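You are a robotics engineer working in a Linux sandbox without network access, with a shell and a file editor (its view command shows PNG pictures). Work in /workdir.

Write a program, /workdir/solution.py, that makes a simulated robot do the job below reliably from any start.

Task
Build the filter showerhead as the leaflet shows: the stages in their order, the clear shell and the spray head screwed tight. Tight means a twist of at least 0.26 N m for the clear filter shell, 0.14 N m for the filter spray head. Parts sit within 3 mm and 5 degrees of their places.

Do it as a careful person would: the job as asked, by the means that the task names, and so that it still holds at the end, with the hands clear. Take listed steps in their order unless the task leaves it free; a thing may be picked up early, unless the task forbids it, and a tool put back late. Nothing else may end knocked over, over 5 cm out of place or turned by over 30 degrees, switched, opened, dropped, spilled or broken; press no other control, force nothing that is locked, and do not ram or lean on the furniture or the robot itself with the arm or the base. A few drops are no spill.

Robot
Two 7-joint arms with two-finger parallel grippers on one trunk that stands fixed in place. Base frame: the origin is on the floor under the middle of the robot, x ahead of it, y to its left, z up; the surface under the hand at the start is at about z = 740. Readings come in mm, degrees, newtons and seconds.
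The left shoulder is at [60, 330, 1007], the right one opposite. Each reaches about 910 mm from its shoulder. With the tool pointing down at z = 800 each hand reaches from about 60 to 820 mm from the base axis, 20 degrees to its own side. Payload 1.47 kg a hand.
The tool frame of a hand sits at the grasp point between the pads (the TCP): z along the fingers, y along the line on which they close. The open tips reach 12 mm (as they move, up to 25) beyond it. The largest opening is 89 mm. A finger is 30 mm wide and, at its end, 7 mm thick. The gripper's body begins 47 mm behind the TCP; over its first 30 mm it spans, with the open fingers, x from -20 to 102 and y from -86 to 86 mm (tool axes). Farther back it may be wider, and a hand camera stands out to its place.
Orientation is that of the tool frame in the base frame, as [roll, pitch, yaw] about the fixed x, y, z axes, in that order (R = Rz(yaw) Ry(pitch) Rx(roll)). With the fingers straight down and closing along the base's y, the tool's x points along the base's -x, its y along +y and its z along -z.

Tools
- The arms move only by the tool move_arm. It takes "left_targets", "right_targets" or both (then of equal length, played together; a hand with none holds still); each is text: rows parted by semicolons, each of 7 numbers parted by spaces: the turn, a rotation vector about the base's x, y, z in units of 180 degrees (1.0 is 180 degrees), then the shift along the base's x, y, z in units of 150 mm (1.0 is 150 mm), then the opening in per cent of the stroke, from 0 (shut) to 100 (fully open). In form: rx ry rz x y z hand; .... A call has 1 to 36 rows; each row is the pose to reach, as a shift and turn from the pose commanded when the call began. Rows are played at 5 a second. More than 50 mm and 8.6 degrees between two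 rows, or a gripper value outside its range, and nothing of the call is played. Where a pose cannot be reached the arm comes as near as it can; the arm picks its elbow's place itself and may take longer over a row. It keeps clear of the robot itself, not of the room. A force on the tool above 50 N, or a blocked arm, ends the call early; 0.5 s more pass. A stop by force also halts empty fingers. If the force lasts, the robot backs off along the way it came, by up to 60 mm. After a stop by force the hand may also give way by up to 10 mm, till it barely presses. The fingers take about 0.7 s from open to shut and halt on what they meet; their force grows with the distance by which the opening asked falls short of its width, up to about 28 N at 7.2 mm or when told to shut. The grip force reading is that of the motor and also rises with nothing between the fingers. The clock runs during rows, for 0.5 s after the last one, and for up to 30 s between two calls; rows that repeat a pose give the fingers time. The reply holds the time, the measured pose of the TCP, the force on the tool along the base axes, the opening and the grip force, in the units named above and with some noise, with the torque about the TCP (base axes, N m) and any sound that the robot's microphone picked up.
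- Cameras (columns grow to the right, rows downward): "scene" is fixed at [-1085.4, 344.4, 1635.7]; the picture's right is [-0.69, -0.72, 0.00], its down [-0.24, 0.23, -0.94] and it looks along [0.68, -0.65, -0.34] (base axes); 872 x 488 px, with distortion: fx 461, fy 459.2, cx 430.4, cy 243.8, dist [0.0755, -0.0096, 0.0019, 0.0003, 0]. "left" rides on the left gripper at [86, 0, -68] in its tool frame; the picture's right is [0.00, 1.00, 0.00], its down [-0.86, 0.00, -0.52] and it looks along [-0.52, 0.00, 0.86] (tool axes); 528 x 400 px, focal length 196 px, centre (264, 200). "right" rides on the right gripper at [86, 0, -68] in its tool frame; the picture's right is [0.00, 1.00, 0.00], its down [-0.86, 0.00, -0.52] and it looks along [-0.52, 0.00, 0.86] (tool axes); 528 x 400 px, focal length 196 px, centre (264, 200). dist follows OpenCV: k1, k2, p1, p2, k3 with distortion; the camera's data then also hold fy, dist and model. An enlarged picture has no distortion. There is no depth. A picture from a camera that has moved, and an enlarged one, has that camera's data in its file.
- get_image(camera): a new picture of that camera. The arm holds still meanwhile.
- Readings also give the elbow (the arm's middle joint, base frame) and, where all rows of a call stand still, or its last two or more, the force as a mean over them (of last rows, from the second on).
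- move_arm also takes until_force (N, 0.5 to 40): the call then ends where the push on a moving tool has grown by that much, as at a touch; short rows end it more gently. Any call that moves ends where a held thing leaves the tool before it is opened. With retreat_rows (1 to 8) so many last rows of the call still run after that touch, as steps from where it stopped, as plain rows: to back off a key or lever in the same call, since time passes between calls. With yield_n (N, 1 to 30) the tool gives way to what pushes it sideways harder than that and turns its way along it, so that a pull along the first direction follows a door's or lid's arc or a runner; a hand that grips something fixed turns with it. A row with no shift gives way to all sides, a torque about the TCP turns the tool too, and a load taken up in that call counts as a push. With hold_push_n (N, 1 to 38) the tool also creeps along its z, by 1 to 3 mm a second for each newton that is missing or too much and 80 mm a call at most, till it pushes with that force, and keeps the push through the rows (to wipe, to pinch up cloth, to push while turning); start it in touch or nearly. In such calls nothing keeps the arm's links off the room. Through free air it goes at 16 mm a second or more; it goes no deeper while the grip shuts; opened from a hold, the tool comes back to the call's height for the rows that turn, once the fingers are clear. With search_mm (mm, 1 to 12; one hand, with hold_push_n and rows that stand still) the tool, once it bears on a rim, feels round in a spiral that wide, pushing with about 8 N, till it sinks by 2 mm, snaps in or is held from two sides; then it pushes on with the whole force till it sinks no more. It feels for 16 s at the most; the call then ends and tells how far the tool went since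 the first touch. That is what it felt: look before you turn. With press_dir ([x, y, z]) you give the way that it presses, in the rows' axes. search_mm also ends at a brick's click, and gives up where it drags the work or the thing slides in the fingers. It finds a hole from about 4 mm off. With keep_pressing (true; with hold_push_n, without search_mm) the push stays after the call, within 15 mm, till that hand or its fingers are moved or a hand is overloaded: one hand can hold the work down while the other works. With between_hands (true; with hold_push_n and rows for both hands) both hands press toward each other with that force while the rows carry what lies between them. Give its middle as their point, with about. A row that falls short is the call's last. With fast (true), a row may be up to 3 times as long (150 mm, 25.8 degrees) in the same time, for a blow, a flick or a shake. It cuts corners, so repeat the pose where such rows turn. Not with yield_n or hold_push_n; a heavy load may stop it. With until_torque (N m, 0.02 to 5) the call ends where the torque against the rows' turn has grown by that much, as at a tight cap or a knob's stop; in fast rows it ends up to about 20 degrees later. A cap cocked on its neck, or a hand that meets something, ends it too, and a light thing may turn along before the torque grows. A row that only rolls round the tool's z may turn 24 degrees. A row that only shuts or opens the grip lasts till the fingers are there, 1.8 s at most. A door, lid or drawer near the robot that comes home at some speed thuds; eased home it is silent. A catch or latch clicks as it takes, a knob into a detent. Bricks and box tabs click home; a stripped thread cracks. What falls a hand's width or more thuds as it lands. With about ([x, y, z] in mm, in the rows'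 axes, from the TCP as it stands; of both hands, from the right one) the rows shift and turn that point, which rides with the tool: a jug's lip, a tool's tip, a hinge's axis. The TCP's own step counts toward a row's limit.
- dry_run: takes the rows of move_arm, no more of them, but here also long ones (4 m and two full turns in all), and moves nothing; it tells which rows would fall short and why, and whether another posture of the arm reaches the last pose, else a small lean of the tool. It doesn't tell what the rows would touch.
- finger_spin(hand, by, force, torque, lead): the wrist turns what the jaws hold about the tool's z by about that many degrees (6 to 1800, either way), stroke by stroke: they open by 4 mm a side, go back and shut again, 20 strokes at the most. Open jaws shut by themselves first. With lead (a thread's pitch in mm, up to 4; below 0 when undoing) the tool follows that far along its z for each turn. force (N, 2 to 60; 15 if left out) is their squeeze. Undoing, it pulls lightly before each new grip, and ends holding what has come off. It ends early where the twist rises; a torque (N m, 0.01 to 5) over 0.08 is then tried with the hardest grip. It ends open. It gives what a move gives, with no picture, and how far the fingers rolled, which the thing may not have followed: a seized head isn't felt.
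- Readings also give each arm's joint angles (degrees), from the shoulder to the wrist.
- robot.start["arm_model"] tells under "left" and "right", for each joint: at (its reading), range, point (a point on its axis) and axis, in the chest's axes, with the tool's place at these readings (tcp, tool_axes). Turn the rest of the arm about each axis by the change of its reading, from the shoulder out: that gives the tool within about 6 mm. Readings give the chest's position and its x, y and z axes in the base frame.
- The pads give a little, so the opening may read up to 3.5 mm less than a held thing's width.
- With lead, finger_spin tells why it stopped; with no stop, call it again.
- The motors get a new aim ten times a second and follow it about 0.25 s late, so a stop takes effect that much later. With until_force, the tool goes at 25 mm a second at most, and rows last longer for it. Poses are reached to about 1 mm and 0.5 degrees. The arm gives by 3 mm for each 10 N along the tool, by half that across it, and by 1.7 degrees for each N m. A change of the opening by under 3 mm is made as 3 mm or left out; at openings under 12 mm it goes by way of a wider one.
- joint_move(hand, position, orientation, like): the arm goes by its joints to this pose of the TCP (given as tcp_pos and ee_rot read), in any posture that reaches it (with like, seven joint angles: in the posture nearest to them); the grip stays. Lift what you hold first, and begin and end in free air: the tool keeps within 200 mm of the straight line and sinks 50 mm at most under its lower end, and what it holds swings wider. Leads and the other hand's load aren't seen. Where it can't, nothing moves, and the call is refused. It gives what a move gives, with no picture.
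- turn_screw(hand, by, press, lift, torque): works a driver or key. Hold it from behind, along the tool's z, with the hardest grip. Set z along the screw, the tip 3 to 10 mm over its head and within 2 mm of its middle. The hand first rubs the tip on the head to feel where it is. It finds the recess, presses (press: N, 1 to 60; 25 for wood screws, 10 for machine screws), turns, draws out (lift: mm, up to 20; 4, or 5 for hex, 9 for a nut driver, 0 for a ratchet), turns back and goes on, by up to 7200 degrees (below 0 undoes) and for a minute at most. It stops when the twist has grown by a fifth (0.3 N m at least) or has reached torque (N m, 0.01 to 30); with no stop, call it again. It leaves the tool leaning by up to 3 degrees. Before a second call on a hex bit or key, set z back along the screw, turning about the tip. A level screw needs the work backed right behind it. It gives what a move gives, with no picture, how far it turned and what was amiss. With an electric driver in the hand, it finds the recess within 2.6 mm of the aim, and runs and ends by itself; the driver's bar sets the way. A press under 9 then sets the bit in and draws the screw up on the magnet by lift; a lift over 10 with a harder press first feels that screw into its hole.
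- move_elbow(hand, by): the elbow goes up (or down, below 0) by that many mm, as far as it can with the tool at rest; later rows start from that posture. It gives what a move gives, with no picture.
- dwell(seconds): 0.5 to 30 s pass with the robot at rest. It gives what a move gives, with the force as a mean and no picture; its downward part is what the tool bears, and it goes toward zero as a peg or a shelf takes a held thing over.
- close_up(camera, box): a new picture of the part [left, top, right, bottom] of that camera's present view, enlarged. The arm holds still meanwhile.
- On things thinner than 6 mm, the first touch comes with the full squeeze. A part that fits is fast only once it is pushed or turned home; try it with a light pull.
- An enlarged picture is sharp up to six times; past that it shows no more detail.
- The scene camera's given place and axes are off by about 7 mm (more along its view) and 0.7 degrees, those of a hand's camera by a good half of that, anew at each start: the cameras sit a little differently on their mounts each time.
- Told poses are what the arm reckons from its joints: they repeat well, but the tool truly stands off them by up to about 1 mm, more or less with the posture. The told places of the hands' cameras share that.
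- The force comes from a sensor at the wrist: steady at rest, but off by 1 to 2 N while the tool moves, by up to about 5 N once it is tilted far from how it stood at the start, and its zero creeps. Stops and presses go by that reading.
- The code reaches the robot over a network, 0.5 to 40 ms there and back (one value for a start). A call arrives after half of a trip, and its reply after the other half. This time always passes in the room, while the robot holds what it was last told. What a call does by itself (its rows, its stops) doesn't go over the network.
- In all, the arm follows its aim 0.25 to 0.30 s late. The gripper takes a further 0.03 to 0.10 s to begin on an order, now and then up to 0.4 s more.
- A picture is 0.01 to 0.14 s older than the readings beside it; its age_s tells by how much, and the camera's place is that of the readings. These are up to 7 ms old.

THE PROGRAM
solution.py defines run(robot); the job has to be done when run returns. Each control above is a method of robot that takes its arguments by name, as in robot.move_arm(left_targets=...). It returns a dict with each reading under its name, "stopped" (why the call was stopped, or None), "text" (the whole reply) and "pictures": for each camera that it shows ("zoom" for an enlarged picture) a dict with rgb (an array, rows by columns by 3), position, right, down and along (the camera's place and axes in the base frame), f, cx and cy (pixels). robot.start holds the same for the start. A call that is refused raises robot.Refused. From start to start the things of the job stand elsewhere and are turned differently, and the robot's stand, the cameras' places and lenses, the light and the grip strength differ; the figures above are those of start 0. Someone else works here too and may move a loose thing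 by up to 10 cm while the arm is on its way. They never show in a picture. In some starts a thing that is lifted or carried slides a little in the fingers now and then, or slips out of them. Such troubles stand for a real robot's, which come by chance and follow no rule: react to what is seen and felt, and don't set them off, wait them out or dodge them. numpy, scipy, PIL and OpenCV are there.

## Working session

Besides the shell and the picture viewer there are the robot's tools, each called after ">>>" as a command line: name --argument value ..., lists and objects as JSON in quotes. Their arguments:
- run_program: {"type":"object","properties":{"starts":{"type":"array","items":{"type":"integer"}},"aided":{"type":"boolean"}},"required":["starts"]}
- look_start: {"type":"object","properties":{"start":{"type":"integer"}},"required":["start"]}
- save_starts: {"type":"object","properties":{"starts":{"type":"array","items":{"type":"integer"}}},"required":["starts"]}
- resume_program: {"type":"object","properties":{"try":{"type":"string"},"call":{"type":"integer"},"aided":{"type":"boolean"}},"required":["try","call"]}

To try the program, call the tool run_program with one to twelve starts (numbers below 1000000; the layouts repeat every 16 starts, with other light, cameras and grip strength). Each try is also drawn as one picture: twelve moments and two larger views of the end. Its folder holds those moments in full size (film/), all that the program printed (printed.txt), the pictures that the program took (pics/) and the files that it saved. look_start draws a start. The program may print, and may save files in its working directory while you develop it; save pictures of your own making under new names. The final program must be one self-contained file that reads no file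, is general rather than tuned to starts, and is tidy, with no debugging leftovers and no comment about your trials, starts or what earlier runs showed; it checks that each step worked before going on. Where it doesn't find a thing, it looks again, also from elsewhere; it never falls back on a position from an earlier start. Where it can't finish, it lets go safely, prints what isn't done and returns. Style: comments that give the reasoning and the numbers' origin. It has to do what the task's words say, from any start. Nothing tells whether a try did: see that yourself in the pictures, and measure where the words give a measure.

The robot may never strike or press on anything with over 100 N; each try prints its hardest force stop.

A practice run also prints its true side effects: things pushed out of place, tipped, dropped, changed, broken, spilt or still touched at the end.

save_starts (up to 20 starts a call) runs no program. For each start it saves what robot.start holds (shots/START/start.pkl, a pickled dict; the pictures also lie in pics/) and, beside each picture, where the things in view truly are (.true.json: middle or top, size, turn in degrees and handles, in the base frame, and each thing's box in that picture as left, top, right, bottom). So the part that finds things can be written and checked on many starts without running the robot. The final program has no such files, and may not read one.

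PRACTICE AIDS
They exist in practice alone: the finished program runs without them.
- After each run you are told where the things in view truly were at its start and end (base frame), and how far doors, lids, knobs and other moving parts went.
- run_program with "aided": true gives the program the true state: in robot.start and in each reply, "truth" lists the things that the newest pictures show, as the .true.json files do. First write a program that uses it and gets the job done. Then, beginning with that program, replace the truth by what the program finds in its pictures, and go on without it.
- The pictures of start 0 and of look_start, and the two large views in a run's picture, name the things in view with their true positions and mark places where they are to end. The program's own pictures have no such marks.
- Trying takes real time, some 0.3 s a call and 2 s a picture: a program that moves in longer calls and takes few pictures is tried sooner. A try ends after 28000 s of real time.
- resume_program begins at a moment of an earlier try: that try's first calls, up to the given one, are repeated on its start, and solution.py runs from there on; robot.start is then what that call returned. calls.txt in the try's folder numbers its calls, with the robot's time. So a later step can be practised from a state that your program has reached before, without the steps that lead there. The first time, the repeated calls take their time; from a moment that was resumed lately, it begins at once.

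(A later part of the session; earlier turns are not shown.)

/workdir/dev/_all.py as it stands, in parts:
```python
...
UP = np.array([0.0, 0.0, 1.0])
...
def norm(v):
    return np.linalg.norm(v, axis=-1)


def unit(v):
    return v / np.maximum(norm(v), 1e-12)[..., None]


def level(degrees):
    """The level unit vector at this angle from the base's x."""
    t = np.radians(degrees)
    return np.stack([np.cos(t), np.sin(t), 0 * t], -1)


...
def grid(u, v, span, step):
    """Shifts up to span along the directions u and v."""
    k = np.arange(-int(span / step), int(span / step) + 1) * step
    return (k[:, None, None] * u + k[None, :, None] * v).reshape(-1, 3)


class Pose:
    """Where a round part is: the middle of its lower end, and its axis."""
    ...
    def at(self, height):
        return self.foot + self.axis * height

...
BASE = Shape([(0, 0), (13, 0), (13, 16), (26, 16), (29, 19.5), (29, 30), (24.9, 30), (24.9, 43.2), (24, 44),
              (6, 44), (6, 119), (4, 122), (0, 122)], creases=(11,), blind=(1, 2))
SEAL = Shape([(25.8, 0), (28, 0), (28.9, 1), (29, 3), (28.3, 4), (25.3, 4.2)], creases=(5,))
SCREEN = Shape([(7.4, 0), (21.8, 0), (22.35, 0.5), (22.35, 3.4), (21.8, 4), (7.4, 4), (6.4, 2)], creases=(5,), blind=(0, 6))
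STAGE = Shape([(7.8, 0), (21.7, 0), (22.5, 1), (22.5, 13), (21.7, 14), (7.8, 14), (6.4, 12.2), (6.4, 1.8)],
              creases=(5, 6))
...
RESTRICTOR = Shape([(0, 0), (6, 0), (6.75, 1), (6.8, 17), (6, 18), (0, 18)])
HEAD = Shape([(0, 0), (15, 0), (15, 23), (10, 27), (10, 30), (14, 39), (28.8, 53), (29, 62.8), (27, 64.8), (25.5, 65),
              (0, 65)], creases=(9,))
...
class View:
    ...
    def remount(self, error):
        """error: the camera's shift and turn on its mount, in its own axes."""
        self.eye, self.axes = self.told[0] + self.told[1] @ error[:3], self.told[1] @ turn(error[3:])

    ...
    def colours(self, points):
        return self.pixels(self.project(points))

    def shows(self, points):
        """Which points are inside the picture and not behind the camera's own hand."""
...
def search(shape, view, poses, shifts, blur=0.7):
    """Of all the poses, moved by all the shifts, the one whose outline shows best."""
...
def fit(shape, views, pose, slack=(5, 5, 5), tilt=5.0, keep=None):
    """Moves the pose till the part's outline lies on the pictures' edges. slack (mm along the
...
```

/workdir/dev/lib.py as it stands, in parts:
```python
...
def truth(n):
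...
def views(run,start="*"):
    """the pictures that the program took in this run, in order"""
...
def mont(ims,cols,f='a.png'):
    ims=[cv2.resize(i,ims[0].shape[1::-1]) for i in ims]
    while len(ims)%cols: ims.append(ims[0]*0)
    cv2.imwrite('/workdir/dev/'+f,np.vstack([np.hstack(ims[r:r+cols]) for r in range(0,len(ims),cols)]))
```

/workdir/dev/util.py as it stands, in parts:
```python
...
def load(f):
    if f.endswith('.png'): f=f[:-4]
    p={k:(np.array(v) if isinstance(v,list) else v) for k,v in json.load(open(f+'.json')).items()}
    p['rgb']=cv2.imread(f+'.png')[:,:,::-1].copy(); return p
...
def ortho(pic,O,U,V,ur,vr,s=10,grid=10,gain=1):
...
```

>>> run_program --starts '[4,5,6,7,8,9,10,11,12,13,14,15]' --aided true

```text
start 4: the program ran to its end; ended at 12 s after 21 calls; force stops 0; side effects: none; picture: runs/036_start4/film.png
truly, at the start (base frame, mm): shower filter base middle [446.0, -39.0, 809.0], turned 58.0 degrees; filter housing seal middle [498.0, 59.0, 757.0], turned -89.0 degrees; steel filter screen middle [496.0, 150.0, 758.0], turned -89.0 degrees; cotton filter stage middle [695.0, -384.0, 747.0], turned 97.0 degrees; copper filter stage middle [728.0, -4.0, 755.0], turned -76.0 degrees; carbon filter stage middle [528.0, -51.0, 755.0], turned -95.0 degrees; mineral filter stage middle [571.0, 68.0, 755.0], turned -169.0 degrees; steel filter screen middle [504.0, -280.0, 758.0], turned -89.0 degrees; flow restrictor middle [431.0, -201.0, 757.0], turned -105.0 degrees; clear filter shell middle [654.0, -200.0, 776.0], turned -179.0 degrees; filter spray head middle [672.0, -84.0, 780.0], turned 10.0 degrees; brown work board middle [585.0, -64.0, 752.0], turned -89.0 degrees
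truly, at the end (base frame, mm): shower filter base middle [446.0, -39.0, 809.0], turned 58.0 degrees; filter housing seal middle [498.0, 59.0, 757.0], turned -89.0 degrees; steel filter screen middle [496.0, 150.0, 758.0], turned -89.0 degrees; cotton filter stage middle [695.0, -384.0, 747.0], turned 97.0 degrees; copper filter stage middle [728.0, -4.0, 755.0], turned -76.0 degrees; carbon filter stage middle [528.0, -51.0, 755.0], turned -95.0 degrees; mineral filter stage middle [571.0, 68.0, 755.0], turned -169.0 degrees; steel filter screen middle [504.0, -280.0, 758.0], turned -89.0 degrees; flow restrictor middle [431.0, -201.0, 757.0], turned -105.0 degrees; clear filter shell middle [654.0, -200.0, 776.0], turned -179.0 degrees; filter spray head middle [672.0, -84.0, 780.0], turned 10.0 degrees; shower filter leaflet middle [899.0, -7.0, 873.0], turned -94.0 degrees
[ 657.4  -64.3 1193.5] [  17.8   24.2   16.    56.4  -19.2   78.8 -148.8]

start 5: the program ran to its end; ended at 14 s after 21 calls; force stops 0; side effects: none; picture: runs/036_start5/film.png
truly, at the start (base frame, mm): shower filter base middle [323.0, -137.0, 809.0], turned 119.0 degrees; filter housing seal middle [359.0, 34.0, 757.0], turned -90.0 degrees; steel filter screen middle [359.0, 125.0, 758.0], turned -90.0 degrees; cotton filter stage middle [438.0, -396.0, 747.0], turned -150.0 degrees; copper filter stage middle [529.0, 199.0, 747.0], turned 80.0 degrees; carbon filter stage middle [426.0, -170.0, 755.0], turned 9.0 degrees; mineral filter stage middle [430.0, 155.0, 755.0], turned 25.0 degrees; steel filter screen middle [359.0, -305.0, 758.0], turned -90.0 degrees; flow restrictor middle [377.0, -28.0, 757.0], turned -120.0 degrees; clear filter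 shell middle [554.0, -167.0, 776.0], turned 110.0 degrees; filter spray head middle [529.0, 108.0, 780.0], turned -128.0 degrees; brown work board middle [444.0, -90.0, 752.0], turned -90.0 degrees; shower filter leaflet middle [732.0, -96.0, 873.0], turned -92.0 degrees
truly, at the end (base frame, mm): shower filter base middle [323.0, -137.0, 809.0], turned 119.0 degrees; filter housing seal middle [359.0, 34.0, 757.0], turned -90.0 degrees; steel filter screen middle [359.0, 125.0, 758.0], turned -90.0 degrees; cotton filter stage middle [438.0, -396.0, 747.0], turned -150.0 degrees; copper filter stage middle [529.0, 199.0, 747.0], turned 80.0 degrees; carbon filter stage middle [426.0, -170.0, 755.0], turned 9.0 degrees; mineral filter stage middle [430.0, 155.0, 755.0], turned 25.0 degrees; steel filter screen middle [359.0, -305.0, 758.0], turned -90.0 degrees; flow restrictor middle [377.0, -28.0, 757.0], turned -120.0 degrees; clear filter shell middle [554.0, -167.0, 776.0], turned 110.0 degrees; filter spray head middle [529.0, 108.0, 780.0], turned -128.0 degrees; shower filter leaflet middle [732.0, -96.0, 873.0], turned -92.0 degrees
[ 517.1  -90.5 1194.3] [  12.4   -7.6   18.9   95.6  -11.    70.5 -146.9]

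start 6: the program ran to its end; ended at 12 s after 21 calls; force stops 0; side effects: none; picture: runs/036_start6/film.png
truly, at the start (base frame, mm): shower filter base middle [340.0, 6.0, 809.0], turned -81.0 degrees; filter housing seal middle [359.0, 84.0, 757.0], turned -90.0 degrees; steel filter screen middle [359.0, 175.0, 758.0], turned -90.0 degrees; cotton filter stage middle [578.0, -199.0, 755.0], turned -50.0 degrees; copper filter stage middle [507.0, 267.0, 747.0], turned 11.0 degrees; carbon filter stage middle [386.0, -134.0, 755.0], turned 153.0 degrees; mineral filter stage middle [477.0, 158.0, 755.0], turned 78.0 degrees; steel filter screen middle [359.0, -255.0, 758.0], turned -90.0 degrees; flow restrictor middle [438.0, -137.0, 757.0], turned -26.0 degrees; clear filter shell middle [566.0, -114.0, 776.0], turned -123.0 degrees; filter spray head middle [586.0, 222.0, 780.0], turned -98.0 degrees; brown work board middle [444.0, -40.0, 752.0], turned -90.0 degrees; shower filter leaflet middle [749.0, -10.0, 873.0], turned -93.0 degrees
truly, at the end (base frame, mm): shower filter base middle [340.0, 6.0, 809.0], turned -81.0 degrees; filter housing seal middle [359.0, 84.0, 757.0], turned -90.0 degrees; steel filter screen middle [359.0, 175.0, 758.0], turned -90.0 degrees; cotton filter stage middle [578.0, -199.0, 755.0], turned -50.0 degrees; copper filter stage middle [507.0, 267.0, 747.0], turned 11.0 degrees; carbon filter stage middle [386.0, -134.0, 755.0], turned 153.0 degrees; mineral filter stage middle [477.0, 158.0, 755.0], turned 78.0 degrees; steel filter screen middle [359.0, -255.0, 758.0], turned -90.0 degrees; flow restrictor middle [438.0, -137.0, 757.0], turned -26.0 degrees; clear filter shell middle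 [566.0, -114.0, 776.0], turned -123.0 degrees; filter spray head middle [586.0, 222.0, 780.0], turned -98.0 degrees; shower filter leaflet middle [749.0, -10.0, 873.0], turned -93.0 degrees
[ 516.7  -40.8 1193.8] [  14.3   -1.8   23.6   89.3  -14.8   72.6 -140.1]

start 7: the program ran to its end; ended at 13 s after 21 calls; force stops 0; side effects: none; picture: runs/036_start7/film.png
truly, at the start (base frame, mm): shower filter base middle [410.0, -99.0, 809.0], turned 176.0 degrees; filter housing seal middle [459.0, 84.0, 757.0], turned -90.0 degrees; steel filter screen middle [459.0, 175.0, 758.0], turned -90.0 degrees; cotton filter stage middle [584.0, -214.0, 755.0], turned 146.0 degrees; copper filter stage middle [644.0, 143.0, 755.0], turned 143.0 degrees; carbon filter stage middle [376.0, -21.0, 753.0], turned -38.0 degrees; mineral filter stage middle [565.0, 113.0, 755.0], turned -95.0 degrees; steel filter screen middle [459.0, -255.0, 758.0], turned -90.0 degrees; flow restrictor middle [376.0, -269.0, 749.0], turned 75.0 degrees; clear filter shell middle [667.0, -61.0, 776.0], turned -7.0 degrees; filter spray head middle [602.0, 286.0, 772.0], turned 7.0 degrees; brown work board middle [544.0, -40.0, 752.0], turned -90.0 degrees
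truly, at the end (base frame, mm): shower filter base middle [410.0, -99.0, 809.0], turned 176.0 degrees; filter housing seal middle [459.0, 84.0, 757.0], turned -90.0 degrees; steel filter screen middle [459.0, 175.0, 758.0], turned -90.0 degrees; cotton filter stage middle [584.0, -214.0, 755.0], turned 146.0 degrees; copper filter stage middle [644.0, 143.0, 755.0], turned 143.0 degrees; carbon filter stage middle [376.0, -21.0, 753.0], turned -38.0 degrees; mineral filter stage middle [565.0, 113.0, 755.0], turned -95.0 degrees; clear filter shell middle [667.0, -61.0, 776.0], turned -7.0 degrees; filter spray head middle [602.0, 286.0, 772.0], turned 7.0 degrees; shower filter leaflet middle [850.0, -3.0, 873.0], turned -94.0 degrees
[ 616.9  -40.1 1193.9] [  18.2   17.7   19.    65.9  -20.3   76.8 -143.8]

start 8: the program ran to its end; ended at 12 s after 21 calls; force stops 0; side effects: none; picture: runs/036_start8/film.png
truly, at the start (base frame, mm): shower filter base middle [419.0, -40.0, 809.0], turned -90.0 degrees; filter housing seal middle [309.0, 84.0, 757.0], turned -90.0 degrees; steel filter screen middle [309.0, 175.0, 758.0], turned -90.0 degrees; cotton filter stage middle [309.0, -337.0, 747.0], turned -146.0 degrees; copper filter stage middle [536.0, 290.0, 747.0], turned -147.0 degrees; carbon filter stage middle [390.0, -198.0, 755.0], turned 32.0 degrees; mineral filter stage middle [412.0, 252.0, 747.0], turned -63.0 degrees; steel filter screen middle [309.0, -255.0, 758.0], turned -90.0 degrees; flow restrictor middle [364.0, -36.0, 757.0], turned 120.0 degrees; clear filter shell middle [505.0, -50.0, 776.0], turned -70.0 degrees; filter spray head middle [486.0, 56.0, 780.0], turned -35.0 degrees; brown work board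 middle [394.0, -40.0, 752.0], turned -90.0 degrees; shower filter leaflet middle [719.0, -95.0, 873.0], turned -98.0 degrees
truly, at the end (base frame, mm): shower filter base middle [419.0, -40.0, 809.0], turned -90.0 degrees; filter housing seal middle [309.0, 84.0, 757.0], turned -90.0 degrees; steel filter screen middle [309.0, 175.0, 758.0], turned -90.0 degrees; copper filter stage middle [536.0, 290.0, 747.0], turned -147.0 degrees; carbon filter stage middle [390.0, -198.0, 755.0], turned 32.0 degrees; mineral filter stage middle [412.0, 252.0, 747.0], turned -63.0 degrees; steel filter screen middle [309.0, -255.0, 758.0], turned -90.0 degrees; flow restrictor middle [364.0, -36.0, 757.0], turned 120.0 degrees; clear filter shell middle [505.0, -50.0, 776.0], turned -70.0 degrees; filter spray head middle [486.0, 56.0, 780.0], turned -35.0 degrees; shower filter leaflet middle [719.0, -95.0, 873.0], turned -98.0 degrees
[ 466.7  -40.7 1194.3] [  14.6   -9.8   24.8   96.7  -12.1   73.1 -139. ]

start 9: the program ran to its end; ended at 12 s after 21 calls; force stops 0; side effects: none; picture: runs/036_start9/film.png
truly, at the start (base frame, mm): shower filter base middle [392.0, 34.0, 809.0], turned 56.0 degrees; filter housing seal middle [436.0, 175.0, 757.0], turned -88.0 degrees; steel filter screen middle [433.0, 266.0, 758.0], turned -88.0 degrees; cotton filter stage middle [533.0, -188.0, 755.0], turned -29.0 degrees; copper filter stage middle [704.0, 344.0, 747.0], turned 119.0 degrees; carbon filter stage middle [479.0, -19.0, 755.0], turned -76.0 degrees; mineral filter stage middle [554.0, 353.0, 747.0], turned -99.0 degrees; steel filter screen middle [448.0, -164.0, 758.0], turned -88.0 degrees; flow restrictor middle [481.0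, -68.0, 757.0], turned 71.0 degrees; clear filter shell middle [646.0, 4.0, 776.0], turned 120.0 degrees; filter spray head middle [654.0, 175.0, 780.0], turned -21.0 degrees; brown work board middle [526.0, 53.0, 752.0], turned -88.0 degrees
truly, at the end (base frame, mm): shower filter base middle [392.0, 34.0, 809.0], turned 56.0 degrees; filter housing seal middle [436.0, 175.0, 757.0], turned -88.0 degrees; steel filter screen middle [433.0, 266.0, 758.0], turned -88.0 degrees; cotton filter stage middle [533.0, -188.0, 755.0], turned -29.0 degrees; copper filter stage middle [704.0, 344.0, 747.0], turned 119.0 degrees; carbon filter stage middle [479.0, -19.0, 755.0], turned -76.0 degrees; mineral filter stage middle [554.0, 353.0, 747.0], turned -99.0 degrees; steel filter screen middle [448.0, -164.0, 758.0], turned -88.0 degrees; flow restrictor middle [481.0, -68.0, 757.0], turned 71.0 degrees; clear filter shell middle [646.0, 4.0, 776.0], turned 120.0 degrees; filter spray head middle [654.0, 175.0, 780.0], turned -21.0 degrees; shower filter leaflet middle [844.0, -38.0, 873.0], turned -96.0 degrees
[ 599.    52.4 1194.4] [  16.1   12.3   19.4   72.8  -18.5   75.  -143.9]

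start 10: the program ran to its end; ended at 16 s after 21 calls; force stops 0; side effects: none; picture: runs/036_start10/film.png
truly, at the start (base frame, mm): shower filter base middle [505.0, -43.0, 809.0], turned -83.0 degrees; filter housing seal middle [409.0, 184.0, 757.0], turned -90.0 degrees; steel filter screen middle [409.0, 275.0, 758.0], turned -90.0 degrees; cotton filter stage middle [485.0, -213.0, 753.0], turned 39.0 degrees; copper filter stage middle [624.0, 266.0, 755.0], turned -17.0 degrees; carbon filter stage middle [373.0, -79.0, 755.0], turned -25.0 degrees; mineral filter stage middle [499.0, 334.0, 753.0], turned 104.0 degrees; steel filter screen middle [409.0, -155.0, 758.0], turned -90.0 degrees; flow restrictor middle [396.0, -23.0, 757.0], turned 153.0 degrees; clear filter shell middle [627.0, 44.0, 776.0], turned 65.0 degrees; filter spray head middle [642.0, 362.0, 772.0], turned -166.0 degrees; brown work board middle [494.0, 60.0, 752.0], turned -90.0 degrees
truly, at the end (base frame, mm): shower filter base middle [505.0, -43.0, 809.0], turned -83.0 degrees; filter housing seal middle [409.0, 184.0, 757.0], turned -90.0 degrees; steel filter screen middle [409.0, 275.0, 758.0], turned -90.0 degrees; cotton filter stage middle [485.0, -213.0, 753.0], turned 39.0 degrees; copper filter stage middle [624.0, 266.0, 755.0], turned -17.0 degrees; carbon filter stage middle [373.0, -79.0, 755.0], turned -25.0 degrees; mineral filter stage middle [499.0, 334.0, 753.0], turned 104.0 degrees; steel filter screen middle [409.0, -155.0, 758.0], turned -90.0 degrees; flow restrictor middle [396.0, -23.0, 757.0], turned 153.0 degrees; clear filter shell middle [627.0, 44.0, 776.0], turned 65.0 degrees; filter spray head middle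 [642.0, 362.0, 772.0], turned -166.0 degrees; shower filter leaflet middle [822.0, 73.0, 873.0], turned -91.0 degrees
[ 566.8   59.5 1194. ] [  11.3    5.2   23.7   81.8  -16.7   73.1 -143.2]

start 11: the program ran to its end; ended at 11 s after 21 calls; force stops 0; side effects: none; picture: runs/036_start11/film.png
truly, at the start (base frame, mm): shower filter base middle [294.0, -84.0, 809.0], turned -26.0 degrees; filter housing seal middle [359.0, 85.0, 757.0], turned -90.0 degrees; steel filter screen middle [359.0, 175.0, 758.0], turned -90.0 degrees; cotton filter stage middle [512.0, -214.0, 755.0], turned 38.0 degrees; copper filter stage middle [502.0, 284.0, 747.0], turned -125.0 degrees; carbon filter stage middle [287.0, 75.0, 755.0], turned 104.0 degrees; mineral filter stage middle [475.0, 104.0, 755.0], turned 76.0 degrees; steel filter screen middle [359.0, -255.0, 758.0], turned -90.0 degrees; flow restrictor middle [325.0, -24.0, 757.0], turned -178.0 degrees; clear filter shell middle [546.0, -24.0, 776.0], turned 90.0 degrees; filter spray head middle [573.0, 65.0, 780.0], turned -178.0 degrees; brown work board middle [444.0, -40.0, 752.0], turned -90.0 degrees
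truly, at the end (base frame, mm): shower filter base middle [294.0, -84.0, 809.0], turned -26.0 degrees; filter housing seal middle [359.0, 85.0, 757.0], turned -90.0 degrees; steel filter screen middle [359.0, 175.0, 758.0], turned -90.0 degrees; cotton filter stage middle [512.0, -214.0, 755.0], turned 38.0 degrees; copper filter stage middle [502.0, 284.0, 747.0], turned -125.0 degrees; carbon filter stage middle [287.0, 75.0, 755.0], turned 104.0 degrees; mineral filter stage middle [475.0, 104.0, 755.0], turned 76.0 degrees; flow restrictor middle [325.0, -24.0, 757.0], turned -178.0 degrees; clear filter shell middle [546.0, -24.0, 776.0], turned 90.0 degrees; filter spray head middle [573.0, 65.0, 780.0], turned -178.0 degrees; shower filter leaflet middle [751.0, 8.0, 873.0], turned -91.0 degrees
[ 516.6  -40.1 1194. ] [  14.8   -1.4   23.5   88.8  -15.4   73.1 -139.5]

start 12: the program ran to its end; ended at 13 s after 21 calls; force stops 0; side effects: none; picture: runs/036_start12/film.png
truly, at the start (base frame, mm): shower filter base middle [491.0, -80.0, 809.0], turned 139.0 degrees; filter housing seal middle [499.0, 56.0, 757.0], turned -90.0 degrees; steel filter screen middle [498.0, 146.0, 758.0], turned -90.0 degrees; cotton filter stage middle [647.0, -387.0, 747.0], turned 178.0 degrees; copper filter stage middle [678.0, 118.0, 755.0], turned -147.0 degrees; carbon filter stage middle [436.0, -229.0, 755.0], turned -109.0 degrees; mineral filter stage middle [580.0, 47.0, 755.0], turned 83.0 degrees; steel filter screen middle [502.0, -284.0, 758.0], turned -90.0 degrees; flow restrictor middle [582.0, -162.0, 757.0], turned -112.0 degrees; clear filter shell middle [666.0, -115.0, 776.0], turned 41.0 degrees; filter spray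 head middle [705.0, -14.0, 780.0], turned 127.0 degrees; brown work board middle [585.0, -68.0, 752.0], turned -90.0 degrees
truly, at the end (base frame, mm): shower filter base middle [491.0, -80.0, 809.0], turned 139.0 degrees; filter housing seal middle [499.0, 56.0, 757.0], turned -90.0 degrees; steel filter screen middle [498.0, 146.0, 758.0], turned -90.0 degrees; cotton filter stage middle [647.0, -387.0, 747.0], turned 178.0 degrees; copper filter stage middle [678.0, 118.0, 755.0], turned -147.0 degrees; carbon filter stage middle [436.0, -229.0, 755.0], turned -109.0 degrees; mineral filter stage middle [580.0, 47.0, 755.0], turned 83.0 degrees; steel filter screen middle [502.0, -284.0, 758.0], turned -90.0 degrees; flow restrictor middle [582.0, -162.0, 757.0], turned -112.0 degrees; clear filter shell middle [666.0, -115.0, 776.0], turned 41.0 degrees; filter spray head middle [705.0, -14.0, 780.0], turned 127.0 degrees; shower filter leaflet middle [893.0, -152.0, 873.0], turned -89.0 degrees
[ 657.5  -67.9 1193.7] [  17.6   23.5   15.6   57.5  -19.1   78.1 -148.8]

start 13: the program ran to its end; ended at 17 s after 21 calls; force stops 0; side effects: none; picture: runs/036_start13/film.png
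truly, at the start (base frame, mm): shower filter base middle [305.0, 77.0, 809.0], turned -93.0 degrees; filter housing seal middle [309.0, 184.0, 757.0], turned -90.0 degrees; steel filter screen middle [309.0, 275.0, 758.0], turned -90.0 degrees; cotton filter stage middle [508.0, -177.0, 755.0], turned -176.0 degrees; copper filter stage middle [526.0, 310.0, 755.0], turned -126.0 degrees; mineral filter stage middle [389.0, 290.0, 755.0], turned 119.0 degrees; clear filter shell middle [448.0, -43.0, 776.0], turned 165.0 degrees; filter spray head middle [465.0, 153.0, 780.0], turned -178.0 degrees; shower filter leaflet middle [682.0, -2.0, 873.0], turned -92.0 degrees; brown work board middle [394.0, 60.0, 752.0], turned -90.0 degrees
truly, at the end (base frame, mm): shower filter base middle [305.0, 77.0, 809.0], turned -93.0 degrees; filter housing seal middle [309.0, 184.0, 757.0], turned -90.0 degrees; steel filter screen middle [309.0, 275.0, 758.0], turned -90.0 degrees; cotton filter stage middle [508.0, -177.0, 755.0], turned -176.0 degrees; copper filter stage middle [526.0, 310.0, 755.0], turned -126.0 degrees; carbon filter stage middle [231.0, 6.0, 754.0], turned -16.0 degrees; mineral filter stage middle [389.0, 290.0, 755.0], turned 119.0 degrees; steel filter screen middle [309.0, -155.0, 758.0], turned -90.0 degrees; flow restrictor middle [227.0, -86.0, 749.0], turned -176.0 degrees; clear filter shell middle [448.0, -43.0, 776.0], turned 165.0 degrees; filter spray head middle [465.0, 153.0, 780.0], turned -178.0 degrees; shower filter leaflet middle [682.0, -2.0, 873.0], turned -92.0 degrees
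[ 465.9   59.  1193.6] [  12.4  -12.5   24.3   99.4  -10.2   72.3 -141.4]

start 14: the program ran to its end; ended at 11 s after 21 calls; force stops 0; side effects: none; picture: runs/036_start14/film.png
truly, at the start (base frame, mm): shower filter base middle [456.0, -64.0, 809.0], turned -76.0 degrees; filter housing seal middle [403.0, 82.0, 757.0], turned -89.0 degrees; steel filter screen middle [401.0, 172.0, 758.0], turned -89.0 degrees; cotton filter stage middle [489.0, -276.0, 755.0], turned -3.0 degrees; copper filter stage middle [586.0, 233.0, 753.0], turned -115.0 degrees; carbon filter stage middle [341.0, -234.0, 755.0], turned 35.0 degrees; mineral filter stage middle [493.0, 94.0, 755.0], turned -89.0 degrees; steel filter screen middle [410.0, -258.0, 758.0], turned -89.0 degrees; flow restrictor middle [375.0, -48.0, 757.0], turned -89.0 degrees; clear filter shell middle [613.0, -147.0, 776.0], turned 121.0 degrees; filter spray head middle [615.0, 13.0, 780.0], turned -152.0 degrees; brown work board middle [491.0, -41.0, 752.0], turned -89.0 degrees
truly, at the end (base frame, mm): shower filter base middle [456.0, -64.0, 809.0], turned -76.0 degrees; filter housing seal middle [403.0, 82.0, 757.0], turned -89.0 degrees; steel filter screen middle [401.0, 172.0, 758.0], turned -89.0 degrees; copper filter stage middle [586.0, 233.0, 753.0], turned -115.0 degrees; mineral filter stage middle [493.0, 94.0, 755.0], turned -89.0 degrees; flow restrictor middle [375.0, -48.0, 757.0], turned -89.0 degrees; clear filter shell middle [613.0, -147.0, 776.0], turned 121.0 degrees; filter spray head middle [615.0, 13.0, 780.0], turned -152.0 degrees; shower filter leaflet middle [812.0, -107.0, 873.0], turned -82.0 degrees
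[ 562.8  -41.2 1193.4] [  15.8    6.7   21.5   80.   -17.7   73.9 -141.5]

start 15: the program ran to its end; ended at 15 s after 21 calls; force stops 0; side effects: none; picture: runs/036_start15/film.png
truly, at the start (base frame, mm): shower filter base middle [312.0, 15.0, 809.0], turned 27.0 degrees; filter housing seal middle [309.0, 135.0, 757.0], turned -90.0 degrees; steel filter screen middle [309.0, 225.0, 758.0], turned -90.0 degrees; cotton filter stage middle [339.0, -287.0, 747.0], turned -55.0 degrees; copper filter stage middle [485.0, 307.0, 747.0], turned -75.0 degrees; carbon filter stage middle [433.0, -125.0, 755.0], turned 142.0 degrees; mineral filter stage middle [392.0, 303.0, 747.0], turned -31.0 degrees; steel filter screen middle [309.0, -205.0, 758.0], turned -90.0 degrees; flow restrictor middle [256.0, -254.0, 757.0], turned 142.0 degrees; clear filter shell middle [496.0, 42.0, 776.0], turned 146.0 degrees; filter spray head middle [482.0, 191.0, 780.0], turned -114.0 degrees; shower filter leaflet middle [695.0, 13.0, 873.0], turned -84.0 degrees; brown work board middle [394.0, 10.0, 752.0], turned -90.0 degrees
truly, at the end (base frame, mm): shower filter base middle [312.0, 15.0, 809.0], turned 27.0 degrees; filter housing seal middle [309.0, 135.0, 757.0], turned -90.0 degrees; steel filter screen middle [309.0, 225.0, 758.0], turned -90.0 degrees; cotton filter stage middle [339.0, -287.0, 747.0], turned -55.0 degrees; copper filter stage middle [485.0, 307.0, 747.0], turned -75.0 degrees; carbon filter stage middle [433.0, -125.0, 755.0], turned 142.0 degrees; mineral filter stage middle [392.0, 303.0, 747.0], turned -31.0 degrees; steel filter screen middle [309.0, -205.0, 758.0], turned -90.0 degrees; flow restrictor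 middle [256.0, -254.0, 757.0], turned 142.0 degrees; clear filter shell middle [496.0, 42.0, 776.0], turned 146.0 degrees; filter spray head middle [482.0, 191.0, 780.0], turned -114.0 degrees; shower filter leaflet middle [695.0, 13.0, 873.0], turned -84.0 degrees
[ 466.8    9.7 1193.9] [  14.2   -5.2   29.5   92.1  -15.3   74.6 -134.1]
```

```bash
cd /workdir/dev; cat >> lib.py <<'E'
LEAF={0:(853,-19,-82),1:(754,7,-97),3:(820,10,-102),4:(899,-7,-94),5:(732,-96,-92),6:(749,-10,-93),7:(850,-3,-94),8:(719,-95,-98),9:(844,-38,-96),10:(822,73,-91),11:(751,8,-91),12:(893,-152,-89),13:(682,-2,-92),14:(812,-107,-82),15:(695,13,-84)}
def data(n): return views(35 if n<4 else 36,n)
E
cat > t7.py <<'E'
from lib import *
ims=[]
for n in range(16):
    v=data(n)[-1]; x,y,yaw=LEAF.get(n,(830,-200,-94)); f=level(yaw+90); s=level(yaw)
    t=np.radians(28); up=f*np.sin(t)+UP*np.cos(t)
    ims.append(ortho(load(v.file),np.array([x,y,740])-f*96.5,s,up,(-240,240),(-30,330),1.05,100))
mont(ims,4)
E
python3 t7.py
```

```text
(no output)
```

View /workdir/dev/a.png

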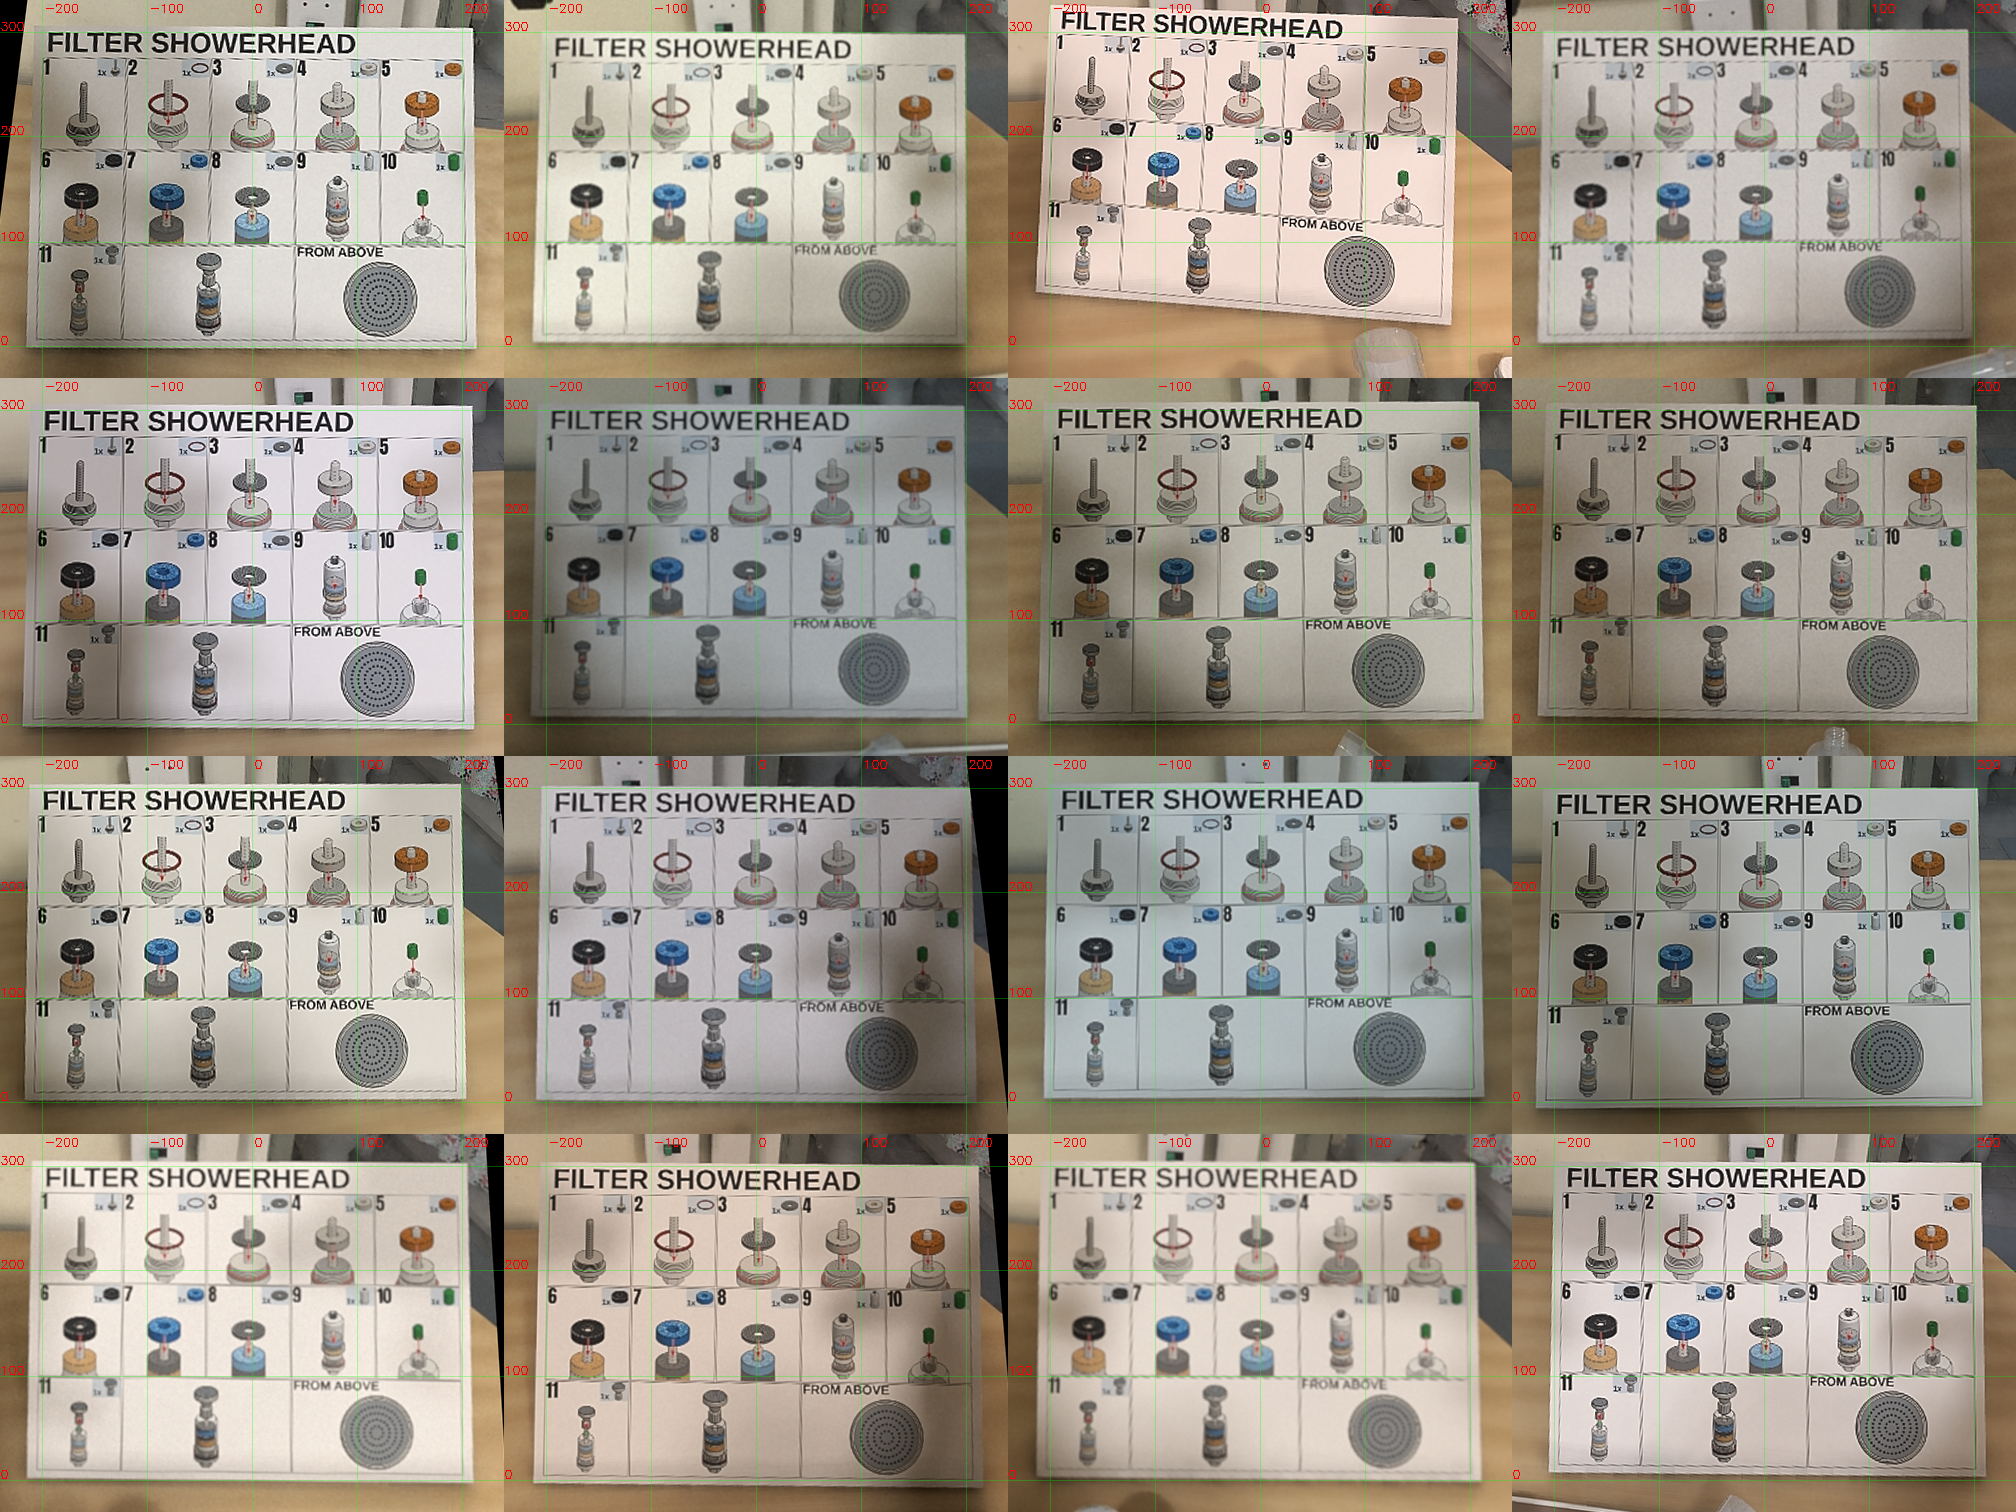

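```bash
cd /workdir/dev
cat > t7.py <<'E'
from lib import *
import collections
S=collections.defaultdict(list)
def feat(c): 
    l=np.log(c+8); return np.stack([l[...,0]-l[...,1],l[...,2]-l[...,1],l.mean(-1)],-1)
for n in range(16):
    V=data(n); T=truth(n); B=np.array([*T['board']['centre'][:2],748])
    for v in V[2:4]:
        g=B+grid(level(0)*150/250,level(90),250,15); g=g[v.shows(g)]; ref=np.median(feat(v.colours(g)),0); S['ref'].append(ref)
        f=feat(v.colours(g))-ref
        for k,t in T.items():
            if k in('board','leaflet'): continue
            r,dz={'base':(17,-17),'seal':(27,2),'head':(15,32),'shell':(15,0),'restrictor':(3,9)}.get(k,(15,2 if 'screen' in k else 7))
            p=np.array(t['centre'])+UP*dz+level(np.arange(0,360,10))*r
            if v.shows(p).all(): S[k[:6]].append(np.median(feat(v.colours(p)),0)-ref)
        for k,p in (('table',B+[0,380,-8]),('table',B+[0,-380,-8]),('block',B+[25,0,16]),('board',B+[-130,60,0]),('board',B+[130,-220,0]),('board',B+[0,-180,0])):
            p=p+level(np.arange(0,360,10))*25
            if v.shows(p).all(): S[k].append(np.median(feat(v.colours(p)),0)-ref)
for k,a in S.items(): print(k.ljust(7),len(a),'med',np.median(a,0),'min',np.min(a,0),'max',np.max(a,0))
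E
python3 t7.py
```

```text
ref     32 med [ 0.17 -0.15  4.58] min [ 0.09 -0.22  4.39] max [ 0.25 -0.07  4.7 ]
seal    16 med [ 0.35  0.01 -0.2 ] min [ 0.   -0.02 -0.31] max [0.61 0.03 0.08]
copper  17 med [ 0.25 -0.76  0.07] min [ 0.21 -0.82 -0.12] max [ 0.28 -0.64  0.23]
minera  16 med [-0.52  0.42  0.45] min [-0.6   0.4   0.03] max [-0.48  0.46  0.66]
restri  21 med [-0.63 -0.29  0.02] min [-1.07 -0.48 -0.39] max [-0.04 -0.01  0.42]
head    16 med [-0.2   0.19  0.4 ] min [-0.21  0.18  0.05] max [-0.19  0.2   0.64]
screen  32 med [-0.18  0.18  0.37] min [-0.19  0.15  0.1 ] max [-0.16  0.19  0.56]
table   32 med [-0.02 -0.11  0.51] min [-0.03 -0.16  0.29] max [ 0.01 -0.08  0.59]
block   32 med [-0.04  0.04 -0.15] min [-0.13  0.03 -0.29] max [-0.03  0.11  0.21]
board   48 med [ 0.01 -0.01  0.03] min [-0.01 -0.04 -0.19] max [0.03 0.03 0.27]
base    21 med [-0.15  0.14  0.7 ] min [-0.18  0.13  0.54] max [-0.14  0.17  0.85]
cotton  16 med [-0.15  0.12  0.68] min [-0.17  0.11  0.57] max [-0.14  0.14  0.93]
carbon  18 med [-0.17  0.18 -0.32] min [-0.19  0.16 -0.52] max [-0.15  0.2  -0.  ]
shell   21 med [-0.18  0.16  0.5 ] min [-0.2   0.15  0.42] max [-0.17  0.18  0.58]
```

```bash
cd /workdir/dev; cat > t8.py <<'E'
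from lib import *
M={}
SH=dict(seal=SEAL,screen0=SCREEN,screen1=SCREEN,cotton=STAGE,copper=STAGE,carbon=STAGE,mineral=STAGE,base=BASE,head=HEAD,restrictor=RESTRICTOR)
for n in range(16):
    V=data(n)
    for side in('left','right'):
        obs=[]
        for v in V[4:-1]:
            k=v.info.get('name'); 
            if v.side!=side or k not in SH or v.info['truth']['tilt']>1: continue
            s=SH[k]; c=np.array(v.info['truth']['centre']); P=Pose(c-UP*s.height/2)
            P=search(s,v,[Pose(P.foot+unit(v.eye-c)*d) for d in(-8,0,8)],grid(level(0),level(90),14,.8),.9); P=fit(s,[v],P,(5,5,8),.5)
            if P.quality>.5: obs.append((v,(P.at(s.height/2)-v.eye)@v.axes,c,k))
        def res(x):
            r=[*(x/[3,3,5,.4,.4,.4])]
            for v,q,c,k in obs:
                v.remount(x); p=(c-v.eye)@v.axes; r+=[*((p[:2]/p[2]-q[:2]/q[2])*440/.4),(norm(p)-norm(q))/(2 if SH[k] in (STAGE,SCREEN) else 10)]
            return r
        s=least_squares(res,np.zeros(6),loss='soft_l1'); M[n,side]=s.x; print(n,side,len(obs),s.x,abs(s.fun).max().round(1))
pickle.dump(M,open('mounts.pkl','wb'))
E
python3 t8.py; cat >> lib.py <<'E'
def cdata(n):
    V=data(n); M=pickle.load(open('/workdir/dev/mounts.pkl','rb'))
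    for v in V: v.remount(M[n,v.side])
    return V
E
```

```text
0 left 6 [-6.21 -2.67  7.53 -0.26 -0.04  0.12] 2.7
0 right 4 [ 0.25 -0.64  5.59 -0.14  0.17 -0.46] 2.3
1 left 5 [ -4.13   3.69 -12.57  -0.12   0.    -0.55] 2.5
1 right 5 [-0.33  0.69 -6.47 -0.14 -0.13  0.2 ] 3.6
2 left 4 [-1.71  0.55  7.38 -0.05 -0.15 -0.12] 3.0
2 right 5 [ 1.14 -0.94 -3.14  0.14 -0.03  0.16] 3.5
3 left 5 [ -7.96   1.47 -11.43   0.1   -0.08   0.26] 2.7
3 right 4 [-1.44  0.15 -4.84  0.03  0.01  0.12] 2.5
4 left 6 [-1.62 -2.38 -2.81  0.14 -0.08  0.53] 1.7
4 right 4 [-2.13 -0.97  7.99 -0.31 -0.1   0.15] 1.6
5 left 6 [-3.55  0.74  5.92 -0.   -0.38 -0.1 ] 2.3
5 right 4 [-2.97 -1.13 -7.89 -0.09 -0.31 -0.16] 2.2
6 left 6 [-0.67  1.12  1.7  -0.39 -0.11  0.2 ] 2.6
6 right 4 [ 1.15 -1.13  1.3   0.07  0.01  0.01] 2.9
7 left 5 [-1.85  0.11 -6.46  0.25 -0.04  0.08] 2.2
7 right 4 [-2.84 -0.24 -2.6  -0.08 -0.25 -0.19] 1.8
8 left 6 [-1.11 -2.29  8.19  0.07  0.04 -0.13] 2.2
8 right 4 [-2.32 -0.96 -2.99 -0.11 -0.47 -0.06] 2.5
9 left 5 [-1.    1.48 -6.23 -0.14  0.31 -0.21] 2.7
9 right 5 [-0.73 -1.1   4.29  0.01  0.09 -0.48] 2.5
10 left 4 [ 0.47  0.43 -2.4   0.08  0.41 -0.04] 3.2
10 right 4 [-1.1  -1.56 -5.89  0.38 -0.22  0.14] 2.9
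11 left 7 [-1.24  2.6  -3.15 -0.39 -0.04  0.24] 2.8
11 right 3 [-2.51  0.88 -0.12 -0.26 -0.16 -0.41] 2.1
12 left 5 [ 0.93 -1.85 -0.63  0.08  0.04  0.15] 1.1
12 right 5 [-2.12  0.26  0.47 -0.16 -0.01 -0.21] 1.3
13 left 6 [ 1.19  0.44  3.27 -0.25  0.19 -0.44] 3.1
13 right 3 [-1.19 -1.49 -3.79  0.11 -0.08  0.17] 3.7
14 left 4 [ 0.06  1.42 -6.93 -0.33  0.36 -0.24] 2.7
14 right 5 [-1.73  1.55 -0.18 -0.06 -0.16 -0.11] 2.1
15 left 6 [ 0.46  0.04 -7.33 -0.12  0.13 -0.21] 3.0
15 right 4 [-0.79  1.22 -1.41 -0.24 -0.24  0.24] 2.2
```

```bash
cd /workdir/dev; cat > t7.py <<'E'
from lib import *
ims=[]
V=cdata(6); B=np.array([444,-40.2,748])
N={v.info.get('name'):v for v in V}
def P(v):
    p=load(v.file); p['position']=v.eye; p['right'],p['down'],p['along']=v.axes.T; return p
ims.append(ortho(P(N['seal']),B+[0,0,7],[1,0,0],[0,1,0],(-170,-40),(70,180),5))
ims.append(ortho(P(N['screen1']),B+[0,0,0],[1,0,0],[0,1,0],(-180,-50),(-285,-175),5))
V=cdata(1); B=np.array([444,9.8,748]);N={v.info.get('name'):v for v in V}
V=cdata(11); B=np.array([444,-40,748]);N={v.info.get('name'):v for v in V}
ims.append(ortho(P(N['head']),B+[0,0,8],[1,0,0],[0,1,0],(50,180),(50,160),5))
mont(ims,3)
E
python3 t7.py
```

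```text
(no output)
```

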